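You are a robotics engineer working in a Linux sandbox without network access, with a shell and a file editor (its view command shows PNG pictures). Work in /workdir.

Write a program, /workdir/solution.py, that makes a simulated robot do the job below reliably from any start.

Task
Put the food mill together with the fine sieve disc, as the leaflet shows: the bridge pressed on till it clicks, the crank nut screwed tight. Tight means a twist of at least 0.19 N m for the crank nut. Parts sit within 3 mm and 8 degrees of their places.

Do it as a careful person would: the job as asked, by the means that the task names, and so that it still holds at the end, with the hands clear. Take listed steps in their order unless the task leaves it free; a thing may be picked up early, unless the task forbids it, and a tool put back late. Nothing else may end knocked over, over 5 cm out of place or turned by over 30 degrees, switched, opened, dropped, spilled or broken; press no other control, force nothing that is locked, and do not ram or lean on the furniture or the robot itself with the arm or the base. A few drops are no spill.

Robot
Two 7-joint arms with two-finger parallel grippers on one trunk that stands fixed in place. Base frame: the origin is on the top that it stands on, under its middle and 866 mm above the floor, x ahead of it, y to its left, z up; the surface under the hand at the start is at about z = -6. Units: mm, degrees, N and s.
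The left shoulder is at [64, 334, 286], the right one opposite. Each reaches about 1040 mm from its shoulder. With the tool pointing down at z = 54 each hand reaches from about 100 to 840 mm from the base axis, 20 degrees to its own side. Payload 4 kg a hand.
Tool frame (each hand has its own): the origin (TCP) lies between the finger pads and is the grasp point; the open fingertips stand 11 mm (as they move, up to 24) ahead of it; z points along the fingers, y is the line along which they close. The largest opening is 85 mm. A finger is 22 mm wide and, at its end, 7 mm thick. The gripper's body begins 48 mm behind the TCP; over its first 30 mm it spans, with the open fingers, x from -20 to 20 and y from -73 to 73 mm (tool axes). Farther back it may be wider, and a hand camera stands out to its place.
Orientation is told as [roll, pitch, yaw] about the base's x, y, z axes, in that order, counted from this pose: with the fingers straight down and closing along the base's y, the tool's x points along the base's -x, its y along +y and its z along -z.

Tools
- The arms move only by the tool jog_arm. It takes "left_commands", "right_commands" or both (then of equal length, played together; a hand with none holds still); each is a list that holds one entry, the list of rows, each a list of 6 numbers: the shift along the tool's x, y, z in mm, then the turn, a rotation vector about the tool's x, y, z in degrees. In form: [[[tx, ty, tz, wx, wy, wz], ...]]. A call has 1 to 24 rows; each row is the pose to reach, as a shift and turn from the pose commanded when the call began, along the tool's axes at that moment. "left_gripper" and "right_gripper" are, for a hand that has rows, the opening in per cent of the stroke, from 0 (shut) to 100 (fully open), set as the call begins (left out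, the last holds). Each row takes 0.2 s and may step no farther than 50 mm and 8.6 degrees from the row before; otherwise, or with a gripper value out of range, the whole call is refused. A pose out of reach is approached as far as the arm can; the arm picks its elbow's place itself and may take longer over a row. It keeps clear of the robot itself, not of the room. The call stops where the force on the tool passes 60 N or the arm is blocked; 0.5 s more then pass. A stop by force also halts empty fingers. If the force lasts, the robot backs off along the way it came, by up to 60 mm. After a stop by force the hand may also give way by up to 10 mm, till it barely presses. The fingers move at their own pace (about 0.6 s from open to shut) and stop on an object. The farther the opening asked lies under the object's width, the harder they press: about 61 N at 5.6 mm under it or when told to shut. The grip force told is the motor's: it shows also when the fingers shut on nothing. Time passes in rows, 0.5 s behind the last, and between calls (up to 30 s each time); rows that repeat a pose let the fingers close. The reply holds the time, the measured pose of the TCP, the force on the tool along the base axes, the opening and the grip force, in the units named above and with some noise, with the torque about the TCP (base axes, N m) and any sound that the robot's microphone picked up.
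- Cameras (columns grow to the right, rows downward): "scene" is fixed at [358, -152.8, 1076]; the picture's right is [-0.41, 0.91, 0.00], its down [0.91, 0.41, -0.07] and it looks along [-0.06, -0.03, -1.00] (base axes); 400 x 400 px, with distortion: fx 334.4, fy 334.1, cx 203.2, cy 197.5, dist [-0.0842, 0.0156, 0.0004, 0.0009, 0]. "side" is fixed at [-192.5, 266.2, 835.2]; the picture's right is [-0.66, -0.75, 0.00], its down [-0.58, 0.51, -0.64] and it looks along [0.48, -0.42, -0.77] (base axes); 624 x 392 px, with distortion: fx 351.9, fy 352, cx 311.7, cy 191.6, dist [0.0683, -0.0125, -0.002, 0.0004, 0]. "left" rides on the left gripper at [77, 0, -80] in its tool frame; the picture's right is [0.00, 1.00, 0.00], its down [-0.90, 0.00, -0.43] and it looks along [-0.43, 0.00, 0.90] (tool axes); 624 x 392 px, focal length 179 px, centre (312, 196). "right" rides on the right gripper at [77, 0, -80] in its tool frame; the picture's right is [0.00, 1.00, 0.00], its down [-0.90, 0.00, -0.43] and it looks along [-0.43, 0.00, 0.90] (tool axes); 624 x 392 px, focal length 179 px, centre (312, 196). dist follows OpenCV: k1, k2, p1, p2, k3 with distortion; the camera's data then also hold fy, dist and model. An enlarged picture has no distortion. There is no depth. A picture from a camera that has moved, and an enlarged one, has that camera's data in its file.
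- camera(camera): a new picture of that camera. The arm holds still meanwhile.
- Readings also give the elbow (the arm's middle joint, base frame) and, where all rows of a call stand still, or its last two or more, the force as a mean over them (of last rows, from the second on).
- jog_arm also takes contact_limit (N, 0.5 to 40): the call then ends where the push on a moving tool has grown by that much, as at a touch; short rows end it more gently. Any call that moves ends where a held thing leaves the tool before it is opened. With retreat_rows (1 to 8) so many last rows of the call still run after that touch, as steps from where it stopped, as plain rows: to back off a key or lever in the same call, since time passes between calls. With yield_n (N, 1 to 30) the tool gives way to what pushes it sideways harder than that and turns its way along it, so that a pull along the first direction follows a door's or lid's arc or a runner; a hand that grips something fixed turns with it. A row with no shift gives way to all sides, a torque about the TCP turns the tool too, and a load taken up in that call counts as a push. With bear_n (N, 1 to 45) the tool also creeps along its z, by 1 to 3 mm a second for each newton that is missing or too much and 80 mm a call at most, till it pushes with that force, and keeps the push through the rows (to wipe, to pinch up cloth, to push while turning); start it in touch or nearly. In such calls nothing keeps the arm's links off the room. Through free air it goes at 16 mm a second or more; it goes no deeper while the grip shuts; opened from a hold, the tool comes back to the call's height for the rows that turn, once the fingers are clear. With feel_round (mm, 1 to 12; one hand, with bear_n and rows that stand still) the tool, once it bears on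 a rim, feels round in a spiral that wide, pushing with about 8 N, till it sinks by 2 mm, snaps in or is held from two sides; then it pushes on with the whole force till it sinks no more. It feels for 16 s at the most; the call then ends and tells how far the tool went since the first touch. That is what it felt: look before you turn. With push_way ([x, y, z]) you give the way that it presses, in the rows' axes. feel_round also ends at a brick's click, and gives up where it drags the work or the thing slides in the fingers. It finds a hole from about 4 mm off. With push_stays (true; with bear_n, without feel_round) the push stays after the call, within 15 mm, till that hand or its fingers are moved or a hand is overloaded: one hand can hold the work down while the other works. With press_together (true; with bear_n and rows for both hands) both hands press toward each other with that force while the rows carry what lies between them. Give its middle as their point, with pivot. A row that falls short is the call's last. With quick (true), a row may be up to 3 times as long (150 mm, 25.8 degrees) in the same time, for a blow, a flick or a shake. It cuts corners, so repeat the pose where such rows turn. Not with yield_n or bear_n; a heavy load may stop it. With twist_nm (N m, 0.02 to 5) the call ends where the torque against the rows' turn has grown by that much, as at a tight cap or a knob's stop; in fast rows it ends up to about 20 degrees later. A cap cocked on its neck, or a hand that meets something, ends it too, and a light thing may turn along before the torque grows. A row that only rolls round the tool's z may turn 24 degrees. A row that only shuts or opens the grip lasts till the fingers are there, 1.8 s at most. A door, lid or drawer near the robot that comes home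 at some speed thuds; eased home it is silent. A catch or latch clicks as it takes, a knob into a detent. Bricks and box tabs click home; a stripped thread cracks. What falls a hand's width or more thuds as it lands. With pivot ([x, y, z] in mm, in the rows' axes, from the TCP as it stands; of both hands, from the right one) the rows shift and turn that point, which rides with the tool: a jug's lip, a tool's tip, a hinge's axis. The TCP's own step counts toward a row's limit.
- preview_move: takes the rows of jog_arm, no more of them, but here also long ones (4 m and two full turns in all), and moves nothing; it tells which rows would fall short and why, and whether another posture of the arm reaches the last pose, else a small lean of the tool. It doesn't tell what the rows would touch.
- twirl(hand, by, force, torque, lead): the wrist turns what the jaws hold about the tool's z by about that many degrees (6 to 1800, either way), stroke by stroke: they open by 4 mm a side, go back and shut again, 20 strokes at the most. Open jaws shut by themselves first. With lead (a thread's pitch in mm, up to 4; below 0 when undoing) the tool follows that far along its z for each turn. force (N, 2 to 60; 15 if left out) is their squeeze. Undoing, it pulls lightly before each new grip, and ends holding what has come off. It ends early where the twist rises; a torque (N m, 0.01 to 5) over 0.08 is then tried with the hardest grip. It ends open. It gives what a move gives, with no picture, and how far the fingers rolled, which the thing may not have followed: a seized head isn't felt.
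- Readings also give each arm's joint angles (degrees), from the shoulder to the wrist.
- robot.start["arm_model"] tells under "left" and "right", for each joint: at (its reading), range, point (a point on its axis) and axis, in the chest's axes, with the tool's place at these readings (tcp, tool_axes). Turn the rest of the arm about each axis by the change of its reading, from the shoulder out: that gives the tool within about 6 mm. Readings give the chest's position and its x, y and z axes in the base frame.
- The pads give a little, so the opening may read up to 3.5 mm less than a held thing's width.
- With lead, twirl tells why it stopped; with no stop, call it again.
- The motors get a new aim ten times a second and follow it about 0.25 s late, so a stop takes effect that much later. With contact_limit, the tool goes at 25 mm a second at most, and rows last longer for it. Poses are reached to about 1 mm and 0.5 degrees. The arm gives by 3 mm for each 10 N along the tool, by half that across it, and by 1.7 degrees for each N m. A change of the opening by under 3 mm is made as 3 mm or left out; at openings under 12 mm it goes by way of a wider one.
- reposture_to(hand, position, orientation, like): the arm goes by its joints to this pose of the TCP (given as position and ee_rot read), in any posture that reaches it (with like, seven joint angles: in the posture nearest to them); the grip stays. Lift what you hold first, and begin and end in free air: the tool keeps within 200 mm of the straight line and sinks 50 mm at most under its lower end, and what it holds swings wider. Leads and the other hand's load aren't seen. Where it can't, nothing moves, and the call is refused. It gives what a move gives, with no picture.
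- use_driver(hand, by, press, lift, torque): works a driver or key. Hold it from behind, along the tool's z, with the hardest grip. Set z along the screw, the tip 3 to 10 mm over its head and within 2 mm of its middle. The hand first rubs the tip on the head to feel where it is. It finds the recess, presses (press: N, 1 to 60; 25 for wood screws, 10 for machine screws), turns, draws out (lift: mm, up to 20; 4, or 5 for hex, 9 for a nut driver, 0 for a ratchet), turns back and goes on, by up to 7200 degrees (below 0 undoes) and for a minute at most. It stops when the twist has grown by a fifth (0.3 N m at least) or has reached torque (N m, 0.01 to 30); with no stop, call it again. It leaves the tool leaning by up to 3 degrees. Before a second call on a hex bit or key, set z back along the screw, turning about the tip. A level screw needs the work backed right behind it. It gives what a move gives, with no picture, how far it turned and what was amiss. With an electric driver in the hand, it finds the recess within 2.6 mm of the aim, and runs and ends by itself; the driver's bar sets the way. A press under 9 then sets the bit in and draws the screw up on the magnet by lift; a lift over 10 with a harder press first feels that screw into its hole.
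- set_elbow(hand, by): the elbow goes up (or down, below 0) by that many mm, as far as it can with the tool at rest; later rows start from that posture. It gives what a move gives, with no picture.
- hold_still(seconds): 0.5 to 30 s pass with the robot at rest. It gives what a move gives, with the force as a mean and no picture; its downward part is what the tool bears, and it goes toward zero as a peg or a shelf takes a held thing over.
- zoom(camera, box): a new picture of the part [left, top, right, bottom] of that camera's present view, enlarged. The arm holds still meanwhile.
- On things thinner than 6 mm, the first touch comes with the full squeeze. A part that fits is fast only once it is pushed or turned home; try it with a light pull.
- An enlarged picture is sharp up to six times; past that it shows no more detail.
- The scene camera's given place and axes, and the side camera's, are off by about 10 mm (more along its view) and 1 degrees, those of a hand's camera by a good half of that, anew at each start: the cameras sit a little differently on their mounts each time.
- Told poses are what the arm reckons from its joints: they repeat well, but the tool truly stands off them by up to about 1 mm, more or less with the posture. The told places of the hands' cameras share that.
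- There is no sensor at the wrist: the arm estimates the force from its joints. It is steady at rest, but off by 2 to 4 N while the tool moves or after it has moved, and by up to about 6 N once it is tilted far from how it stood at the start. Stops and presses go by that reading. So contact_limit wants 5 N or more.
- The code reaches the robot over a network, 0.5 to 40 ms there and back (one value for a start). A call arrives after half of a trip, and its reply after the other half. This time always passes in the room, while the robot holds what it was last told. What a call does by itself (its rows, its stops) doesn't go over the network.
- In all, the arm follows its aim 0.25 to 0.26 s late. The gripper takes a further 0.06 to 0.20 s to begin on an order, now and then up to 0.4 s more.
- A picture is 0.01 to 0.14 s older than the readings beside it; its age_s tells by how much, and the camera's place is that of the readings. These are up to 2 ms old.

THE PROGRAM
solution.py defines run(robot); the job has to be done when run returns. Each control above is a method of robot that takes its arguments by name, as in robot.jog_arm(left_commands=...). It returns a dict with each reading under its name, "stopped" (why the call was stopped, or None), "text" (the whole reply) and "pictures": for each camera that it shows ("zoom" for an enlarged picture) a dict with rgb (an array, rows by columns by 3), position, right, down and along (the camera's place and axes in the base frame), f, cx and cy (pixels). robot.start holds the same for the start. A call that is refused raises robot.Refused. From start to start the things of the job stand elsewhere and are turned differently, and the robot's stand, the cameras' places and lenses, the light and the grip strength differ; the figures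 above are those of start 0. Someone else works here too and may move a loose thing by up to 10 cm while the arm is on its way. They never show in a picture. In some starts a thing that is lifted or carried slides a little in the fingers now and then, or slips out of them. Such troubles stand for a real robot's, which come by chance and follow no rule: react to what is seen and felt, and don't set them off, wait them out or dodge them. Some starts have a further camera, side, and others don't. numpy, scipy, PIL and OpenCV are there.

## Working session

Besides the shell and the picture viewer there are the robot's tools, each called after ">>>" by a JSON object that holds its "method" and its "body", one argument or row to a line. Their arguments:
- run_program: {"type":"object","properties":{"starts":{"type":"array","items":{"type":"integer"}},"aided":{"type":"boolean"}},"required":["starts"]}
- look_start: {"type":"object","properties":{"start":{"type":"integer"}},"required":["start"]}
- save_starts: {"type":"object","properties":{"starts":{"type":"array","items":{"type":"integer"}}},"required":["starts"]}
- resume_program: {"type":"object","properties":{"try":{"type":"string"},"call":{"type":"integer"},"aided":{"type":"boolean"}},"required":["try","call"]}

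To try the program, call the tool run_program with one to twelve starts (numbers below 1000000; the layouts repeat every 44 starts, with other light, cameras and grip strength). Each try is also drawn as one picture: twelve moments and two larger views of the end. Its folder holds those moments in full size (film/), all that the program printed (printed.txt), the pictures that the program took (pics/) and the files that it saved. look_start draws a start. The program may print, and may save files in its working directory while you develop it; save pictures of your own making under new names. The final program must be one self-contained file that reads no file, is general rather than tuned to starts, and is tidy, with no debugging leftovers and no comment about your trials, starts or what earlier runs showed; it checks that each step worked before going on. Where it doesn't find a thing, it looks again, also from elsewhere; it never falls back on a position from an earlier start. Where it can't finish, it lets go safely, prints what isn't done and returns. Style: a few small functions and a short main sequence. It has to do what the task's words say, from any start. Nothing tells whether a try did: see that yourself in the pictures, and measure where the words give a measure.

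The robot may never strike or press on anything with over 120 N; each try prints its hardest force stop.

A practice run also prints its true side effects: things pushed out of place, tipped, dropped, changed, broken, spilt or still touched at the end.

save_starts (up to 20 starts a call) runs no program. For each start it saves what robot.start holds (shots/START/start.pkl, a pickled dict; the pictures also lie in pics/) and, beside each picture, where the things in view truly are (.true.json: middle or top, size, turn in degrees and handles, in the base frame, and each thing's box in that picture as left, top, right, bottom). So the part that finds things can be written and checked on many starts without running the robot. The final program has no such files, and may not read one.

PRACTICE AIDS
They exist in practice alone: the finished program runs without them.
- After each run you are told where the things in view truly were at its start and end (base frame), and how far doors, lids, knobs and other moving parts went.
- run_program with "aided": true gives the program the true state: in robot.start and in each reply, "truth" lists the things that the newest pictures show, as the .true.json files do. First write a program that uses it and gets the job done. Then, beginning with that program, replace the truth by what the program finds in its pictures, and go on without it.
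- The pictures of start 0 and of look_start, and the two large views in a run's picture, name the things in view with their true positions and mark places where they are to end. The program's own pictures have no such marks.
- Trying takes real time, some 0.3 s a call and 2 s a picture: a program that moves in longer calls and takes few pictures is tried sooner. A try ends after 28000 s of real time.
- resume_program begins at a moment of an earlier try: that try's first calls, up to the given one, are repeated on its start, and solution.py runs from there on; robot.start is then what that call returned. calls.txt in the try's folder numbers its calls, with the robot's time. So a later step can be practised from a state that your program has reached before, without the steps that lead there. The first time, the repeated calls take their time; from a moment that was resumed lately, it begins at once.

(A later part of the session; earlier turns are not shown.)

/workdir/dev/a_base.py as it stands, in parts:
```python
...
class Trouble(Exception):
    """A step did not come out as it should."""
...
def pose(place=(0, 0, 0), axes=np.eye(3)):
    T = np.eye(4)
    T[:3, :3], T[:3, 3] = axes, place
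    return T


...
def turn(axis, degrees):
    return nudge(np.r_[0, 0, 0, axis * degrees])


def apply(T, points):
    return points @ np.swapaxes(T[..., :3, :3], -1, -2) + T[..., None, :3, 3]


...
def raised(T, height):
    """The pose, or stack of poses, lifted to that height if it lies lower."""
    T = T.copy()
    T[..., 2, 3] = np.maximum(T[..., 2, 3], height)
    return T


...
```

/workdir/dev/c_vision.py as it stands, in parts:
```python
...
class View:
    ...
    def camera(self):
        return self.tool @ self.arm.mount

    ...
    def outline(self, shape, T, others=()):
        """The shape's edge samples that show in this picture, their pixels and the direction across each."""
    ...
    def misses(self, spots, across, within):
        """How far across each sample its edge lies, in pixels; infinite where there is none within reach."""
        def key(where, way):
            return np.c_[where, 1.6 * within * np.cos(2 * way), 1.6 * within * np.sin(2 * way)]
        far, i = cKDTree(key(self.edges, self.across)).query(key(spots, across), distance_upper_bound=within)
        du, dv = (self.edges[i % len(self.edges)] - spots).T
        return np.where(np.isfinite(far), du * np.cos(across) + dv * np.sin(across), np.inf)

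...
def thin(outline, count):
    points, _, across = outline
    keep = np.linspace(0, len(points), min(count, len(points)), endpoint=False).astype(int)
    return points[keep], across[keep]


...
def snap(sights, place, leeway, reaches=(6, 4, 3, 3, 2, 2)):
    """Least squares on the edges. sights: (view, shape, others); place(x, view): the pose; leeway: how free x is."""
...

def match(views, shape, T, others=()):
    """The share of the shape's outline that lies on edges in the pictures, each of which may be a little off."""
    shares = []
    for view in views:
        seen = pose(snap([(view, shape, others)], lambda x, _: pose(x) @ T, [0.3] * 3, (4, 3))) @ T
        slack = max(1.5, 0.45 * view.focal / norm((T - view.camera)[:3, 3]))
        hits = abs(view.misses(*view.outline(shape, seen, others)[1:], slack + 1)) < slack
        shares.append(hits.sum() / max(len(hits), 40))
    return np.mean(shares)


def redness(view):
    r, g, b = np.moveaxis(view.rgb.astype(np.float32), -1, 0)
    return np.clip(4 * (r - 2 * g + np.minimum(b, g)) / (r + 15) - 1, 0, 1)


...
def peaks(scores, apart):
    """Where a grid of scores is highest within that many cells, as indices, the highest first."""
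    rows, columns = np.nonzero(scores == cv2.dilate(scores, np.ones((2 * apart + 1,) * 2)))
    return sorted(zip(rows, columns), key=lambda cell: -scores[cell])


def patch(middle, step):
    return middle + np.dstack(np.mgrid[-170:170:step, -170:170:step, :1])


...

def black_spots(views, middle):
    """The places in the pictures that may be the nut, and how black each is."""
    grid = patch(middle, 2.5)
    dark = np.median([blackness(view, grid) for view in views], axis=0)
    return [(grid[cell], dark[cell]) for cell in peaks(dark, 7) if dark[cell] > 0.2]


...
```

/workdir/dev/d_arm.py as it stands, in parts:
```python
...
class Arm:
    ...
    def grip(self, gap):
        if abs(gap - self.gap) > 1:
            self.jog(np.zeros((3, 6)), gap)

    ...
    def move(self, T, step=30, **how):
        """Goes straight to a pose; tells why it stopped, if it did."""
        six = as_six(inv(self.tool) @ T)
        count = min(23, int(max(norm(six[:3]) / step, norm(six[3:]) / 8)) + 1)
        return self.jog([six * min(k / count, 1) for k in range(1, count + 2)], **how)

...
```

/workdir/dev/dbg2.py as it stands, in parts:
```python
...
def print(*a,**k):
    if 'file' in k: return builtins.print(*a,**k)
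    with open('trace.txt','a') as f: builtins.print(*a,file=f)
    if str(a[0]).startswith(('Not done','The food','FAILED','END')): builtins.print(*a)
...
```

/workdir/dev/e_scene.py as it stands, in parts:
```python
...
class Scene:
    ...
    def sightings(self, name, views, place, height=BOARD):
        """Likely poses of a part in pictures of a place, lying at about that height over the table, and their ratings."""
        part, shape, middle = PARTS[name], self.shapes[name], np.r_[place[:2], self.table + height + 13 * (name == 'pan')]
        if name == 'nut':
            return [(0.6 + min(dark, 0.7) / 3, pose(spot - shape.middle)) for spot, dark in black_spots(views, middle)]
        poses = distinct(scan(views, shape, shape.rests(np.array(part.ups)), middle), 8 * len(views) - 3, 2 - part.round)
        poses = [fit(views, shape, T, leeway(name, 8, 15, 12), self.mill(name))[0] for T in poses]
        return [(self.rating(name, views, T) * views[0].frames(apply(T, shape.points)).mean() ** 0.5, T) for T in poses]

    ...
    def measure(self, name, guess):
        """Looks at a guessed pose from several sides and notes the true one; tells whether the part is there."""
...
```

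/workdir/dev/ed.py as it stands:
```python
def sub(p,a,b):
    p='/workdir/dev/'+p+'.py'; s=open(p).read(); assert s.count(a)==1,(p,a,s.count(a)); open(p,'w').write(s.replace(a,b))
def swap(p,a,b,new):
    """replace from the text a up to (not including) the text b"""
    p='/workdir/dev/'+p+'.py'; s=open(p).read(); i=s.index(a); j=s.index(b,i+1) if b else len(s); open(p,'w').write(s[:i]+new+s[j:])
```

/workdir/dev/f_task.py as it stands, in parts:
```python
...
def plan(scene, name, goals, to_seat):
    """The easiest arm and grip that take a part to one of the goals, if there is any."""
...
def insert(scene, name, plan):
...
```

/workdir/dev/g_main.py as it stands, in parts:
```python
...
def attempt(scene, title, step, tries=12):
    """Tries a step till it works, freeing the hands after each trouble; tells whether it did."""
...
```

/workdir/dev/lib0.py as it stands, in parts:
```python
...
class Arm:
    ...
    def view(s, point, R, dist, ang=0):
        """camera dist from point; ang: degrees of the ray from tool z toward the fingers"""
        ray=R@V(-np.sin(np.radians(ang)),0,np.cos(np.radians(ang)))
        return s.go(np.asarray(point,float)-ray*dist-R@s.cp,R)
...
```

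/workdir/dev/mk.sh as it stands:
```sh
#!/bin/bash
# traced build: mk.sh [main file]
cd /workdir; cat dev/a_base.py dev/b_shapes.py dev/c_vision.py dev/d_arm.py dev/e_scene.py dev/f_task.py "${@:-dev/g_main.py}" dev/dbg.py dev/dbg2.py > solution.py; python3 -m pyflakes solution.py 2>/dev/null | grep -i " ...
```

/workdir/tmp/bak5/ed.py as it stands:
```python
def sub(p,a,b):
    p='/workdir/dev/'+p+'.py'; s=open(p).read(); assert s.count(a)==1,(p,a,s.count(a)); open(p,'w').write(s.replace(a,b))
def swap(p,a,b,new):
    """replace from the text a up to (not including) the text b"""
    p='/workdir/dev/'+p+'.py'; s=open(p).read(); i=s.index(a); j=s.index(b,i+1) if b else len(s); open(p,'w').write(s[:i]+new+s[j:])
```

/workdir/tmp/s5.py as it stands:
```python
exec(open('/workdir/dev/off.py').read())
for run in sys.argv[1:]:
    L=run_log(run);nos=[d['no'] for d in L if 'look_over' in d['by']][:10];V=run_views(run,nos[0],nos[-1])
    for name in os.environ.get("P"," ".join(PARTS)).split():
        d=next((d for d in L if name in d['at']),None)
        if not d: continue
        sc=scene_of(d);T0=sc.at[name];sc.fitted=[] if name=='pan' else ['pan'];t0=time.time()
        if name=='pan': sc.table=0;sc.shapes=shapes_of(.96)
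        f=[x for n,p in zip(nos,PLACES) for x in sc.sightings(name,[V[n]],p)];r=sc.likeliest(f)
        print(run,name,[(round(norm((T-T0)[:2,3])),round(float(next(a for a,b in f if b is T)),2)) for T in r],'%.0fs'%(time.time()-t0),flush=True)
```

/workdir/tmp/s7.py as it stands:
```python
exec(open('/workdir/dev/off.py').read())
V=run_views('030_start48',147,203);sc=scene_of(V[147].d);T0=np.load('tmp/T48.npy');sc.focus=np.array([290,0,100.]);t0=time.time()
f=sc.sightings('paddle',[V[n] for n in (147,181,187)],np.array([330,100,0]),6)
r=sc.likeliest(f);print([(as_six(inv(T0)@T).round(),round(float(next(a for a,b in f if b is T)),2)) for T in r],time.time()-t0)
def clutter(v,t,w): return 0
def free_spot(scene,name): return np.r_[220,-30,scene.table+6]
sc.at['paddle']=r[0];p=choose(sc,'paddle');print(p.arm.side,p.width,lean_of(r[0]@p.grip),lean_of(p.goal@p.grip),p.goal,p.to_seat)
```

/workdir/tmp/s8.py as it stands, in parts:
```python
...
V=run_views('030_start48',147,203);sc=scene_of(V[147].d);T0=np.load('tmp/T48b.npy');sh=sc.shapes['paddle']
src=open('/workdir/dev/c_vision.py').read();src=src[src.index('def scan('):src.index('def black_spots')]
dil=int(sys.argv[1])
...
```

```bash
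cd /workdir && cat > tmp/x.py <<'E'
import sys; sys.path.insert(0,'dev')
from ed import *
swap('c_vision','def scan(','def black_spots(','''def slide(view, layers, shape, T, shifts):
    """How well the shape's edges and red spots agree with a picture's layers after each shift."""
    points, across = thin(view.outline(shape, T), 50)
    which = np.r_[np.round(across * 8 / np.pi) % 8, [8] * len(shape.reds)].astype(int)
    seen, shifts = apply(inv(view.camera) @ T, np.r_[points, shape.reds]), shifts @ view.camera[:3, :3]
    x, y, z = (np.float32(seen[:, k]) + np.float32(shifts[..., k, None]) for k in range(3))
    u, v = (np.int32(side / z * view.focal + float(view.middle[k] + 0.5)).clip(0, view.last[k]) for k, side in enumerate((x, y)))
    return cv2.dilate(layers[which, v, u].mean(-1), None)


def scan(views, shape, rests, middle):
    """Slides the shape, lying each way, over a patch that the pictures show; gives the likeliest poses first."""
    shifts, found = patch(0, 3), []
    nears = [1 / (1 + (view.apart.astype(np.float32) / (1 + shape.radius / 90)) ** 2) for view in views]
    layers = [np.array([*(k - 0.75 * cv2.blur(k, (21, 21)) for k in near), redness(view)]) for view, near in zip(views, nears)]
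    for rest, yaw in product(rests, range(0, 360, 8)):
        T = pose(middle) @ turn(Z, yaw) @ rest
        scores = cv2.GaussianBlur(sum(slide(*pair, shape, T, shifts) for pair in zip(views, layers)), (3, 3), 0.4)
        found += [(scores[cell], pose(shifts[cell]) @ T) for cell in peaks(scores, 10)[:3]]
    return [T for _, T in sorted(found, key=lambda item: -item[0])]


''')
sub('e_scene',"8 * len(views) - 3","15 * len(views) - 11")
E
python3 tmp/x.py; sed -i 's/T48.npy/T48b.npy/' tmp/s7.py; (timeout 575 python3 tmp/s5.py 028_start51 027_start48 > tmp/o1.txt 2>&1 & (python3 tmp/s7.py; timeout 500 python3 tmp/s5.py 027_start44) >tmp/o2.txt 2>&1; wait); cat tmp/o1.txt tmp/o2.txt
```

```text
028_start51 pan [(2, 0.84)] 48s
028_start51 disc [(0, 0.95), (48, 0.56), (16, 0.5)] 31s
028_start51 paddle [(1, 0.81), (463, 0.65), (495, 0.64), (564, 0.59)] 62s
028_start51 bridge [(1, 1.0)] 20s
028_start51 crank [(2, 0.81), (286, 0.72), (228, 0.56), (289, 0.51)] 38s
028_start51 nut [(4, 0.83), (418, 0.83), (329, 0.83), (512, 0.83)] 1s
027_start48 pan [(3, 0.9)] 53s
027_start48 disc [(1, 0.89)] 26s
027_start48 paddle [(1, 0.85), (425, 0.65), (412, 0.64), (250, 0.53)] 54s
027_start48 bridge [(0, 0.98), (100, 0.56), (98, 0.5)] 18s
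027_start48 crank [(1, 0.87), (311, 0.52)] 36s
[(array([-0., -0.,  1., -0.,  0.,  8.]), 0.64)] 50.75390601158142
right 1.9713697275633277 11.897725338948732 25.279045020109887 [[ -1.    -0.     0.   220.  ]
 [  0.    -0.     1.   -66.72]
 [  0.     1.     0.    28.66]
 [  0.     0.     0.     1.  ]] False
027_start44 pan [(0, 0.91)] 52s
027_start44 disc [(1, 0.92), (13, 0.68)] 25s
027_start44 paddle [(0, 0.85), (490, 0.7), (518, 0.58), (50, 0.51)] 56s
027_start44 bridge [(1, 0.99), (96, 0.56)] 22s
027_start44 crank [(1, 0.91), (350, 0.81), (313, 0.75), (321, 0.74)] 50s
027_start44 nut [(794, 0.82), (2, 0.83), (202, 0.78), (853, 0.8)] 1s
```

```bash
cd /workdir && cat > tmp/x.py <<'E'
import sys; sys.path.insert(0,'dev')
from ed import *
swap('c_vision','def match(','def redness(','''def match(views, shape, T, others=()):
    """The share of the shape's outline that lies on edges in the pictures, each of which may be a little off."""
    hits, least = [], 0
    for view in views:
        seen = pose(snap([(view, shape, others)], lambda x, _: pose(x) @ T, [0.3] * 3, (4, 3))) @ T
        slack = max(1.5, 0.45 * view.focal / norm((T - view.camera)[:3, 3]))
        hits += list(abs(view.misses(*view.outline(shape, seen, others)[1:], slack + 1)) < slack)
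        least += max(0.4 * len(view.outline(shape, seen)[0]), 40)
    return sum(hits) / max(len(hits), least)


''')
E
python3 tmp/x.py; cat > tmp/drop.py <<'E'
DROPS=dict(disc=1,paddle=3,bridge=2,crank=3,nut=3); RNG=np.random.default_rng(); _insert=insert
def insert(scene,name,plan):
    if not DROPS[name]: return _insert(scene,name,plan)
    DROPS[name]-=1; arm=plan.arm; far=RNG.random()<.3
    arm.move(raised(arm.tool,210 if far else RNG.uniform(120,200)),step=20)
    d=(scene.at['pan']-arm.tool)[:3,3]*(1,1,0)
    arm.move(pose(d*RNG.uniform(.1,.45) if far else np.r_[RNG.normal(0,6,2),0])@arm.tool)
    print('DROP: ',name,arm.tool[:3,3]); arm.load=[]; arm.grip(arm.gap+4); raise Trouble('dropped for the test')
attempt.__defaults__=(7,)
E
bash dev/mk.sh dev/g_main.py tmp/drop.py
```

```text
(no output)
```

>>> {"method": "run_program", "body": {
  "starts": [13,35,20]
}}

```text
start 13: the program ran to its end; ended at 3989 s after 1187 calls; force stops 0; side effects: fm bridge was dropped, not set down; fm fine was dropped, not set down; fm paddle was dropped, not set down; picture: runs/032_start13/film.png
truly, at the start (base frame, mm): food mill pan middle [335.0, 158.0, 54.0], turned -92.0 degrees; fine sieve disc middle [239.0, 363.0, 26.0], turned 28.0 degrees; mill paddle middle [278.0, 21.0, 48.0], turned -60.0 degrees; mill crank middle [320.0, -172.0, 41.0], turned -90.0 degrees; mill bridge middle [409.0, -114.0, 25.0], turned -90.0 degrees; crank nut middle [243.0, -130.0, 18.0], turned 162.0 degrees; nutcracker lever middle [663.0, 314.0, 202.0], turned to -0.0 degrees (shut 0.0, open 62.0); food mill right board middle [325.0, -114.0, 19.0], turned -90.0 degrees; food mill leaflet middle [592.0, -7.0, 131.0], turned -88.0 degrees; hazelnut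 cup middle [277.0, -321.0, 36.0], turned -120.0 degrees
truly, at the end (base frame, mm): food mill pan middle [335.0, 158.0, 54.0], turned -92.0 degrees; fine sieve disc middle [380.0, 156.0, 42.0], turned -102.0 degrees; mill paddle middle [380.0, 167.0, 79.0], turned 1.0 degrees; mill crank middle [320.0, -173.0, 41.0], turned -90.0 degrees; mill bridge middle [391.0, -124.0, 25.0], turned -86.0 degrees; crank nut middle [202.0, -108.0, 18.0], turned -159.0 degrees; juice glass middle [262.0, 622.0, 38.0], turned 90.0 degrees; citrus press lever middle [670.0, 564.0, 332.0], turned to -0.0 degrees (shut 0.0, open 65.0); oat cup middle [278.0, -481.0, 36.0], turned -120.0 degrees; coarse sieve disc middle [393.0, 487.0, 26.0], turned -89.0 degrees; food mill left board middle [333.0, 434.0, 4.0], turned -89.0 degrees; muesli bowl middle [476.0, -447.0, 24.0], turned 90.0 degrees; hazelnut cup middle [277.0, -321.0, 36.0], turned -120.0 degrees; raclette pan middle [275.0, 824.0, 9.0], turned 0.0 degrees
truly, parts that move: nutcracker lever turns from 0 (shut) to 62 (open) degrees: -0 at the start, -0 to -0 on the way, -0 at the end; citrus press lever turns from 0 (shut) to 65 (open) degrees: -0 at the start, -0 to -0 on the way, -0 at the end; oat flaker crank turns from 0 (shut) to 360 (open) degrees: 0 at the start, 0 to 0 on the way, 0 at the end
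Not done: put on the bridge; press the bridge till it clicks; put on the crank; put on the crank nut; screw the crank nut tight; turn the crank away from the handle

start 35: the program ran to its end; ended at 677 s after 301 calls; force stops 0; side effects: none; picture: runs/032_start35/film.png
truly, at the start (base frame, mm): food mill pan middle [312.0, -32.0, 45.0], turned -86.0 degrees; fine sieve disc middle [159.0, 213.0, 18.0], turned -66.0 degrees; mill paddle middle [298.0, -231.0, 51.0], turned -62.0 degrees; mill crank middle [350.0, -345.0, 32.0], turned -82.0 degrees; mill bridge middle [425.0, -274.0, 16.0], turned -82.0 degrees; crank nut middle [202.0, -324.0, 3.0], turned 111.0 degrees; nutcracker lever middle [655.0, 158.0, 204.0], turned to -0.0 degrees (shut 0.0, open 62.0); food mill leaflet middle [600.0, -174.0, 124.0], turned -86.0 degrees; nutcracker middle [623.0, 155.0, 29.0], turned -85.0 degrees; hazelnut cup middle [325.0, -510.0, 29.0], turned -115.0 degrees; citrus press lever middle [636.0, 407.0, 320.0], turned to -0.0 degrees (shut 0.0, open 65.0); muesli bowl middle [534.0, -617.0, 20.0], turned 95.0 degrees; nut mill crank middle [736.0, -246.0, 88.0], turned to 0.0 degrees (shut 0.0, open 360.0); oat cup middle [340.0, -669.0, 29.0], turned -115.0 degrees; food mill right board middle [346.0, -285.0, 11.0], turned -82.0 degrees
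truly, at the end (base frame, mm): food mill pan middle [312.0, -32.0, 45.0], turned -86.0 degrees; fine sieve disc middle [356.0, -29.0, 33.0], turned 138.0 degrees; mill paddle middle [333.0, -318.0, 28.0], turned -9.0 degrees; mill crank middle [366.0, -375.0, 33.0], turned -89.0 degrees; mill bridge middle [424.0, -274.0, 16.0], turned -82.0 degrees; crank nut middle [202.0, -324.0, 3.0], turned 111.0 degrees; oat cup middle [340.0, -669.0, 29.0], turned -115.0 degrees; hazelnut cup middle [332.0, -483.0, 29.0], turned -114.0 degrees; citrus press lever middle [636.0, 407.0, 320.0], turned to -0.0 degrees (shut 0.0, open 65.0); raclette pan middle [318.0, 640.0, 2.0], turned 5.0 degrees; spinner lid middle [611.0, 696.0, 151.0], turned to -0.0 degrees (shut 0.0, open 100.0); juice glass middle [225.0, 429.0, 33.0], turned 95.0 degrees; raclette pan middle [221.0, 630.0, 2.0], turned 5.0 degrees; raclette pan middle [416.0, 649.0, 2.0], turned 5.0 degrees; raclette grill power button middle [333.0, 778.0, 18.0], slid to -0.0 (shut 0.0, open 3.0); muesli bowl middle [534.0, -617.0, 20.0], turned 95.0 degrees
truly, parts that move: nutcracker lever turns from 0 (shut) to 62 (open) degrees: -0 at the start, -0 to -0 on the way, -0 at the end; citrus press lever turns from 0 (shut) to 65 (open) degrees: -0 at the start, -0 to -0 on the way, -0 at the end; nut mill crank turns from 0 (shut) to 360 (open) degrees: 0 at the start, 0 to 0 on the way, 0 at the end; spinner lid turns from 0 (shut) to 100 (open) degrees: -0 at the start, -0 to -0 on the way, -0 at the end; raclette grill power button slides from 0 (shut) to 3 (open) mm: -0 at the start, -0 to -0 on the way, -0 at the end; spinner basket turns from 0 (shut) to 360 (open) degrees: -0 at the start, -0 to -0 on the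 way, -0 at the end
Not done: put in the paddle; put on the bridge; press the bridge till it clicks; put on the crank; put on the crank nut; screw the crank nut tight; turn the crank away from the handle

start 20: the program ran to its end; ended at 735 s after 318 calls; force stops 0; side effects: none; picture: runs/032_start20/film.png
truly, at the start (base frame, mm): food mill pan middle [284.0, -19.0, 46.0], turned -87.0 degrees; fine sieve disc middle [152.0, 186.0, 16.0], turned -88.0 degrees; mill paddle middle [282.0, -217.0, 53.0], turned -67.0 degrees; mill crank middle [325.0, -345.0, 34.0], turned -87.0 degrees; mill bridge middle [408.0, -277.0, 18.0], turned -87.0 degrees; crank nut middle [171.0, -300.0, -2.0], turned -44.0 degrees; nutcracker lever middle [644.0, 160.0, 192.0], turned to -0.0 degrees (shut 0.0, open 62.0); hazelnut cup middle [305.0, -501.0, 29.0], turned -116.0 degrees; food mill leaflet middle [591.0, -165.0, 124.0], turned -81.0 degrees; muesli bowl middle [511.0, -612.0, 18.0], turned 94.0 degrees; oat cup middle [316.0, -660.0, 29.0], turned -116.0 degrees; nutcracker middle [614.0, 158.0, 27.0], turned -86.0 degrees; citrus press lever middle [633.0, 410.0, 321.0], turned to -0.0 degrees (shut 0.0, open 65.0); food mill right board middle [327.0, -281.0, 12.0], turned -87.0 degrees
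truly, at the end (base frame, mm): food mill pan middle [284.0, -19.0, 46.0], turned -87.0 degrees; fine sieve disc middle [329.0, -16.0, 34.0], turned -110.0 degrees; mill paddle middle [364.0, -136.0, 11.0], turned -23.0 degrees; mill crank middle [325.0, -345.0, 34.0], turned -87.0 degrees; mill bridge middle [408.0, -277.0, 18.0], turned -88.0 degrees; crank nut middle [171.0, -300.0, -2.0], turned -44.0 degrees; oat cup middle [316.0, -660.0, 29.0], turned -116.0 degrees; hazelnut cup middle [305.0, -501.0, 29.0], turned -116.0 degrees; citrus press lever middle [633.0, 410.0, 321.0], turned to -0.0 degrees (shut 0.0, open 65.0); raclette pan middle [320.0, 649.0, 2.0], turned 4.0 degrees; spinner lid middle [613.0, 699.0, 150.0], turned to -0.0 degrees (shut 0.0, open 100.0); juice glass middle [223.0, 440.0, 31.0], turned 94.0 degrees; raclette pan middle [222.0, 641.0, 2.0], turned 4.0 degrees; raclette pan middle [417.0, 656.0, 2.0], turned 4.0 degrees; muesli bowl middle [511.0, -612.0, 18.0], turned 94.0 degrees; raclette grill power button middle [338.0, 787.0, 18.0], slid to -0.0 (shut 0.0, open 3.0)
truly, parts that move: nutcracker lever turns from 0 (shut) to 62 (open) degrees: -0 at the start, -0 to -0 on the way, -0 at the end; citrus press lever turns from 0 (shut) to 65 (open) degrees: -0 at the start, -0 to -0 on the way, -0 at the end; spinner lid turns from 0 (shut) to 100 (open) degrees: -0 at the start, -0 to -0 on the way, -0 at the end; raclette grill power button slides from 0 (shut) to 3 (open) mm: -0 at the start, -0 to -0 on the way, -0 at the end; salad spinner crank turns from 0 (shut) to 360 (open) degrees: -0 at the start, -0 to -0 on the way, -0 at the end; spinner basket turns from 0 (shut) to 360 (open) degrees: -0 at the start, -0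 to -0 on the way, -0 at the end
Not done: put in the paddle; put on the bridge; press the bridge till it clicks; put on the crank; put on the crank nut; screw the crank nut tight; turn the crank away from the handle
```

```bash
cd /workdir; cat > dev/tr.sh <<'E'
#!/bin/bash
# short trace of runs
for r in "$@"; do echo "== $r"; grep -a "TROUBLE\|REPOST\|>>>\|STEP.*False\|measure.*False\|plan.*False (\|cpu\|Not done\|The food\|DROP\|UNDO${X:+\\|$X}" /workdir/runs/$r/trace.txt | grep -v "joints allow\|for the test" | sed "s/\['.*'\]//; s/np.int64//g; s/array//; s/  */ /g" | cut -c1-${W:-130}; done
E
bash dev/tr.sh 032_start13 032_start35 032_start20
```

```text
== 032_start13
DROP: disc [243.9 358.6 196.3]
 >>> [ 215 #94] jog_arm heard: thud
[ 326 #143] measure paddle False
DROP: paddle [274.6 23.1 148.1]
 >>> [ 368 #165] jog_arm heard: thud
[ 384 #175] measure paddle False
[ 444 #194] plan paddle False ('right', ([-4.2, 15.5, 41.7]), 'lean 1/17', '[216. -66.8 28.9] up[0. 1. 0.] h180.0')
[ 496 #223] plan paddle False ('left', ([-4.8, 17.9, 48.8]), 'lean 22/56', '[334.8 -77.6 15.3] up[19.6 -0. ] h90.0')
DROP: paddle [349.8 -75.2 156.6]
 >>> [ 574 #265] jog_arm heard: thud
[ 588 #274] measure paddle False
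[ 644 #292] plan paddle False ('right', ([ -0. , -13.1, 38.4]), 'lean 31/23', '[ 336. -108.5 53.4] up[0. 1. 0.] h0.0')
[ 708 #322] measure paddle False
[ 767 #341] plan paddle False ('right', ([ -3. , -11.4, 47. ]), 'lean 44/56', '[ 239.8 -162.6 26. ] up[ 13.9 -13.9] h-135.0')
DROP: paddle [ 243.6 -148.3 182.9]
 >>> [ 855 #386] jog_arm heard: thud
[ 870 #395] measure paddle False
[ 932 #415] plan paddle False ('left', ([-4.6, 17.1, 51.2]), 'lean 29/48', '[334.8 -70.9 15.3] up[19.6 -0. ] h90.0')
DROP: bridge [ 414.5 -124.6 176. ]
 >>> [ 1115 #501] jog_arm heard: thud
[ 1129 #510] measure bridge False
 >>> [ 1570 #610] jog_arm right hand out of reach, approached as far as the arm can: row 11 (row 11: the arm would meet the other 
 >>> [ 1589 #615] jog_arm right hand out of reach, approached as far as the arm can: row 11 (row 11: the arm would meet the other 
 >>> [ 1592 #616] jog_arm right hand out of reach, approached as far as the arm can: row 1 (row 1: the arm would meet the other ar
[ 1593 #616] TROUBLE the right hand did not get to its place 
[ 1604 #623] measure bridge False
 >>> [ 2047 #724] jog_arm right hand out of reach, approached as far as the arm can: row 11 (row 11: the arm would meet the other 
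 >>> [ 2068 #729] jog_arm right hand out of reach, approached as far as the arm can: row 11 (row 11: the arm would meet the other 
 >>> [ 2071 #730] jog_arm right hand out of reach, approached as far as the arm can: row 1 (row 1: the arm would meet the other ar
[ 2073 #730] TROUBLE the right hand did not get to its place 
[ 2084 #737] measure bridge False
 >>> [ 2524 #838] jog_arm right hand out of reach, approached as far as the arm can: row 11 (row 11: the arm would meet the other 
 >>> [ 2546 #843] jog_arm right hand out of reach, approached as far as the arm can: row 11 (row 11: the arm would meet the other 
 >>> [ 2548 #844] jog_arm right hand out of reach, approached as far as the arm can: row 1 (row 1: the arm would meet the other ar
[ 2550 #844] TROUBLE the right hand did not get to its place 
[ 2560 #850] measure bridge False
 >>> [ 3004 #951] jog_arm right hand out of reach, approached as far as the arm can: row 11 (row 11: the arm would meet the other 
 >>> [ 3025 #956] jog_arm right hand out of reach, approached as far as the arm can: row 11 (row 11: the arm would meet the other 
 >>> [ 3028 #957] jog_arm right hand out of reach, approached as far as the arm can: row 1 (row 1: the arm would meet the other ar
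[ 3028 #957] TROUBLE the right hand did not get to its place 
[ 3040 #964] measure bridge False
 >>> [ 3483 #1065] jog_arm right hand out of reach, approached as far as the arm can: row 11 (row 11: the arm would meet the other
 >>> [ 3504 #1070] jog_arm right hand out of reach, approached as far as the arm can: row 11 (row 11: the arm would meet the other
 >>> [ 3507 #1071] jog_arm right hand out of reach, approached as far as the arm can: row 1 (row 1: the arm would meet the other a
[ 3508 #1071] TROUBLE the right hand did not get to its place 
[ 3518 #1077] measure bridge False
 >>> [ 3955 #1178] jog_arm right hand out of reach, approached as far as the arm can: row 10 (row 10: the arm would meet the other
 >>> [ 3976 #1183] jog_arm right hand out of reach, approached as far as the arm can: row 11 (row 11: the arm would meet the other
 >>> [ 3978 #1184] jog_arm right hand out of reach, approached as far as the arm can: row 1 (row 1: the arm would meet the other a
[ 3979 #1184] TROUBLE the right hand did not get to its place 
[ 3979 #1184] STEP put on the bridge False
Not done: put on the bridge; press the bridge till it clicks; put on the crank; put on the crank nut; screw the crank nut tight; t
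cpu 2757
== 032_start35
DROP: disc [156.3 224.1 151.3]
 >>> [ 232 #98] jog_arm heard: thud
[ 371 #155] measure paddle False
DROP: paddle [ 280.7 -236.8 173.6]
[ 418 #184] measure paddle False
[ 487 #206] TROUBLE something is in the way of the fingers 
[ 519 #223] TROUBLE something is in the way of the fingers 
[ 559 #242] TROUBLE something is in the way of the fingers 
[ 591 #259] TROUBLE something is in the way of the fingers 
[ 635 #279] TROUBLE something is in the way of the fingers 
[ 666 #296] TROUBLE something is in the way of the fingers 
[ 672 #299] STEP put in the paddle False
Not done: put in the paddle; put on the bridge; press the bridge till it clicks; put on the crank; put on the crank nut; screw the
cpu 190
== 032_start20
DROP: disc [151. 192.4 173.1]
 >>> [ 231 #98] jog_arm heard: thud
[ 257 #110] measure disc False [(277), (164)]
DROP: paddle [ 272.5 -223.9 128.5]
[ 454 #193] measure paddle False
[ 514 #212] plan paddle False ('right', ([ 6.1, -10.6, 36. ]), 'lean 29/41', '[ 338.7 -283.6 44.7] up[0. 1. 0.] h0.0')
[ 530 #217] TROUBLE something is in the way of the fingers 
[ 549 #230] plan paddle False ('right', ([ 5.3, -9.1, 37. ]), 'lean 29/41', '[ 338.9 -283.5 44.7] up[0. 1. 0.] h0.0')
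[ 567 #236] TROUBLE something is in the way of the fingers 
[ 586 #249] plan paddle False ('right', ([ 6.8, -6.8, 35.7]), 'lean 39/56', '[ 331. -210.4 44.7] up[-0. -1. 0.] h180.0')
[ 606 #255] TROUBLE something is in the way of the fingers 
[ 626 #268] plan paddle False ('right', ([ 6.1, -10.6, 36. ]), 'lean 29/41', '[ 331. -283.3 44.7] up[0. 1. 0.] h0.0')
[ 645 #274] TROUBLE something is in the way of the fingers 
[ 664 #287] plan paddle False ('right', ([ 6.8, -6.8, 35.7]), 'lean 39/56', '[ 330.7 -283. 44.7] up[0. 1. 0.] h0.0')
[ 683 #293] TROUBLE something is in the way of the fingers 
[ 704 #306] plan paddle False ('right', ([ 6.8, -6.8, 35.7]), 'lean 39/56', '[ 331.6 -217.5 44.7] up[-0. -1. 0.] h180.0')
[ 723 #312] TROUBLE something is in the way of the fingers 
[ 728 #315] STEP put in the paddle False
Not done: put in the paddle; put on the bridge; press the bridge till it clicks; put on the crank; put on the crank nut; screw the
cpu 253
```

```bash
cd /workdir && ls && ls dev tmp && wc -l dev/*.py
```

```text
data
dev
pics
runs
shots
solution.py
start0
tmp
dev:
a_base.py
b_shapes.py
build.sh
c_vision.py
cal1.py
d_arm.py
dbg.py
dbg2.py
e_scene.py
ed.py
explore_lib.py
f_task.py
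g_main.py
geo.py
kin.py
lg.py
lib0.py
mk.sh
mont.py
off.py
res.py
tr.sh
util.py

tmp:
T48.npy
T48b.npy
a.png
b.png
bak5
c.png
c1.py
d_arm_old.py
drop.py
e1.py
e2.py
e3.py
exp1.py
exp2.py
exp3.py
exp4.py
exp5.py
g1.py
g2.py
g3.py
g4.py
g5.py
l.py
m.png
main1.py
n1.py
n2.py
n3.py
o1.py
o1.txt
o2.py
o2.txt
o3.py
o4.py
o5.py
o6.py
o7.py
o8.py
p1.py
resmain.py
s1.py
s10.py
s2.py
s3.py
s4.py
s5.py
s6.py
s7.py
s8.py
s9.py
undo.py
x.py
   78 dev/a_base.py
  124 dev/b_shapes.py
  208 dev/c_vision.py
   34 dev/cal1.py
  175 dev/d_arm.py
   48 dev/dbg.py
   76 dev/dbg2.py
  163 dev/e_scene.py
    5 dev/ed.py
   83 dev/explore_lib.py
  253 dev/f_task.py
  179 dev/g_main.py
  177 dev/geo.py
   18 dev/kin.py
   11 dev/lg.py
   69 dev/lib0.py
   17 dev/mont.py
   61 dev/off.py
   29 dev/res.py
   11 dev/util.py
 1819 total
```

```bash
cd /workdir && cat dev/a_base.py dev/b_shapes.py
```

```text
import re
from collections import namedtuple
from contextlib import suppress
from functools import lru_cache, partial
from itertools import product

import cv2
import numpy as np
from numpy.linalg import inv, norm
from scipy.ndimage import map_coordinates
from scipy.optimize import differential_evolution
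from scipy.spatial import ConvexHull, cKDTree
from scipy.spatial.transform import Rotation

X, Y, Z = np.eye(3)


class Trouble(Exception):
    """A step did not come out as it should."""


# ---------------------------------------------------------------- poses (4 x 4, mm and degrees)

def pose(place=(0, 0, 0), axes=np.eye(3)):
    T = np.eye(4)
    T[:3, :3], T[:3, 3] = axes, place
    return T


def nudge(six):
    """The pose for a shift and a rotation vector, or a stack of them."""
    T = np.tile(np.eye(4), six.shape[:-1] + (1, 1))
    T[..., :3, :3], T[..., :3, 3] = Rotation.from_rotvec(six[..., 3:6], degrees=True).as_matrix(), six[..., :3]
    return T


def as_six(T):
    return np.r_[T[:3, 3], Rotation.from_matrix(T[:3, :3]).as_rotvec(degrees=True)]


def turn(axis, degrees):
    return nudge(np.r_[0, 0, 0, axis * degrees])


def apply(T, points):
    return points @ np.swapaxes(T[..., :3, :3], -1, -2) + T[..., None, :3, 3]


def unit(v):
    return v / (norm(v, axis=-1, keepdims=True) + 1e-12)


def angle(a, b):
    return np.degrees(np.arccos(np.clip((unit(a) * unit(b)).sum(-1), -1, 1)))


def heading(T):
    return np.degrees(np.arctan2(T[1, 0], T[0, 0]))


def swing(a, b):
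    """The shortest turn that takes direction a to direction b."""
    return turn(unit(np.cross(a, b) + 1e-9 * X), angle(a, b))


def raised(T, height):
    """The pose, or stack of poses, lifted to that height if it lies lower."""
    T = T.copy()
    T[..., 2, 3] = np.maximum(T[..., 2, 3], height)
    return T


def enlarged(factor):
    return np.diag([factor, factor, factor, 1])


DOWN = turn(Y, 180)
YAWS = np.array([turn(Z, yaw) for yaw in range(0, 360, 15)])


# ---------------------------------------------------------------- shapes

class Shape:
    """Convex solids, lines drawn on them and plain screens; holds samples of the edges that a camera can see."""

    def __init__(self, solids, lines=(), screens=(), reds=(), scale=1.0, spacing=1.0):
        self.reds = scale * np.reshape(reds, (-1, 3))
        hulls = [ConvexHull(points * scale) for points in (*solids, *screens)]
        self.faces = [np.unique(hull.equations.round(5), axis=0) for hull in hulls]
        self.corners = np.vstack([hull.points for hull in hulls])
        edges = [(a * scale, b * scale, facing, facing) for line, facing in lines for a, b in zip(line, line[1:])]
        for hull in hulls[:len(solids)]:
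            normals = hull.equations[:, :3]
            edges += [(hull.points[corner[k - 1]], hull.points[corner[k - 2]], normals[i], normals[j])
                      for i, corner in enumerate(hull.simplices) for k, j in enumerate(hull.neighbors[i])
                      if j > i and normals[i] @ normals[j] < 0.9999]
        edges = np.array(edges, float)
        length = norm(edges[:, 1] - edges[:, 0], axis=1)
        run = np.arange(spacing / 2, length.sum(), spacing)
        i = np.searchsorted(length.cumsum(), run)
        self.ways, self.normals = unit(edges[i, 1] - edges[i, 0]), edges[i, 2:]
        self.points = edges[i, 1] - self.ways * (length.cumsum()[i] - run)[:, None]
        self.middle = (self.corners.min(0) + self.corners.max(0)) / 2
        self.radius = norm(self.corners - self.middle, axis=1).max()
        bend = (self.normals[:, 0] * self.normals[:, 1]).sum(1)
        self.sharp = (bend < 0.67) | (bend > 0.9999)

    def hides(self, points, eye):
        hidden = np.zeros(len(points), bool)
        for faces in self.faces:
            here, there = (p @ faces[:, :3].T + faces[:, 3] + 0.1 for p in (points, eye))
            share = here / (here - there + 1e-12)
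            hidden |= np.where(here > there, share, 0).max(1).clip(0) < np.where(here < there, share, 1).min(1).clip(max=1)
        return hidden

    def visible(self, eye):
        front = ((eye - self.points)[:, None] * self.normals).sum(-1) > 0
        shown = np.flatnonzero(front.any(1) & (self.sharp | ~front.all(1)))
        return shown[~self.hides(self.points[shown], eye)]

    def distance(self, points):
        return np.min([(points @ faces[:, :3].T + faces[:, 3]).max(-1) for faces in self.faces], axis=0)

    def rests(self, ups):
        """Its poses with each of these directions upward, the middle over the origin and the lowest point at height 0."""
        lying = [swing(up, Z) @ pose(-self.middle) for up in ups]
        return [pose(-apply(T, self.corners)[:, 2].min() * Z) @ T for T in lying]


def ring(radius, z, x=0, span=(0, 360), count=48):
    a = np.radians(np.linspace(*span, count + 1))
    return np.c_[x + radius * np.cos(a), radius * np.sin(a), z + 0 * a]


def lathe(*profile, **how):
    return np.vstack([ring(radius, z, **how) for radius, z in profile])


def shell(*profile):
    return [lathe(*profile, span=(a, a + 15), count=1) for a in range(0, 360, 15)]


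def box(xs, ys, zs):
    xs, ys = (v if isinstance(v, tuple) else (-v, v) for v in (xs, ys))
    return np.array([(x, y, z) for x in xs for y in ys for z in zs], float)


def mill_shapes(scale):
    """The parts as the leaflet draws them, each with z along the mill's axis."""
    blade = [ring(r, -9.2 + 27.2 * np.linspace(0, 1, 43) ** 1.5, span=(0, 210), count=42) for r in (12, 49)]
    vanes = [np.vstack([rim[[k, k + 3]] - drop * Z for rim in blade for drop in (0.3, 2.3)]) for k in range(0, 42, 3)]
    handle = apply(pose(-10 * Z) @ turn(X, 90), lathe((7.9, 98), (10.3, 150), (9, 170.5)))
    parts = {
        'pan': dict(
            solids=[box((78 * s, 103.7 * s), 11.9, (-3.9, 0)) for s in (1, -1)] + [handle]
            + [lathe((3, 0), (3, 9), (1.5, 12), x=x) for x in (94, -94)],
            lines=[(ring(83, 0, span=(a + 9, a + 171)), Z) for a in (0, 180)]
            + [(ring(r, z, count=96), Z) for r, z in ((79.9, 0), (54, -60), (46.8, -72))],
            screens=shell((80.6, 0), (83, 0), (54.6, -60), (57, -60)) + shell((54.6, -60), (57, -60), (54.6, -75), (57, -75)),
            reds=box(3, tuple(range(-160, -105, 10)), [-10])),
        'disc': dict(
            solids=[lathe((53.2, 0.3), (53.2, 3), count=96), lathe((11, 3), (11, 16)), lathe((2.9, 16), (2.9, 29.3), (1.5, 32))]),
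        'paddle': dict(
            solids=[lathe((12, 0), (12, 18)), lathe((7.5, 18), (7.5, 62), (5.8, 66)), box(3.5, 3.5, (66, 76.5)),
                    lathe((3, 76.5), (3, 85), (2, 86))],
            lines=[(np.vstack([blade[0][0], blade[1], blade[0][-1]]), facing) for facing in (Z, -Z)], screens=vanes),
        'bridge': dict(
            solids=[box(104, 12.9, (0.7, 6.05))] + [box((30 * s, 70.1 * s), 13.1, (5.6, 7.8)) for s in (1, -1)],
            lines=[(ring(r, z, x), facing) for r, x in ((8.2, 0), (3.7, 94), (3.7, -94)) for z, facing in ((6.05, Z), (0, -Z))],
            reds=box((-62, -50, -38, 38, 50, 62), 7, [7.8])),
        'crank': dict(
            solids=[box(12, 12, (0, 12)), box((11, 76), 8.9, (2.9, 8.9)), lathe((6.5, 8.9), (6.5, 17.5), x=64),
                    lathe((6.5, 16.2), (11, 20.6), (11, 41.3), (6.6, 45.8), x=64)],
            lines=[(box(3.85, 3.85, [z])[[0, 1, 3, 2, 0]], facing) for z, facing in ((12, Z), (0, -Z))],
            reds=ring(6, 31, x=64, count=12)),
        'nut': dict(
            solids=[lathe((11, 3.2), (13.8, 4.4), (13.8, 12.9), (12.6, 14)), lathe((11, 0), (11, 3.2))],
            lines=[(ring(4.95, 14), Z), (ring(3.3, 14), Z), (ring(3.3, 0), -Z)], spacing=0.6)}
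    return {name: Shape(**part, scale=scale) for name, part in parts.items()}


def fingertip(gap):
    """How far the fingertips stand ahead of the TCP at an opening."""
    return np.sqrt(57.8 ** 2 - (gap / 2 - 5.7) ** 2) - 33.6


@lru_cache(64)
def hand_shape(gap):
    """The gripper in the tool's frame; its lines are the edges of the finger pads."""
    tip, y = fingertip(gap), gap / 2
    heel = tip - 37.5
    lines = [np.array(line) for line in (
        [(11, y + 1.46, tip - 7), (11, y + 1.46, heel), (11, y + 6.57, heel), (11, y + 6.57, tip - 7)],
        [(11, y + 0.5, tip - 3.55), (11, y + 6, tip - 3.55)], [(-11, y, tip - 8), (-11, y, heel), (-11, y + 3, heel)])]
    finger = [box(11, (y, y + 7), (heel, tip)), box(7, (y, y + 14), (heel - 12, tip - 12)),
              np.vstack([box(19, (y + 1, y + 14), [heel]), box(19, (5, 20), [-80])]),
              np.vstack([box(14, (y + 8, y + 32), [heel - 9]), box(14, (45, 68), [-75])])]
    body = [box(20, 38, (-80, -48)), box((-52, 38), 38, (-145, -78)), box((38, 95), 14, (-125, -98)),
            box((-46, 80), 46, (-310, -135))]
    both = np.array([[1, 1, 1], [1, -1, 1]])
    return Shape([], [(line * s, X) for line in lines for s in both], [f * s for f in finger for s in both] + body,
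                 spacing=0.5)
```

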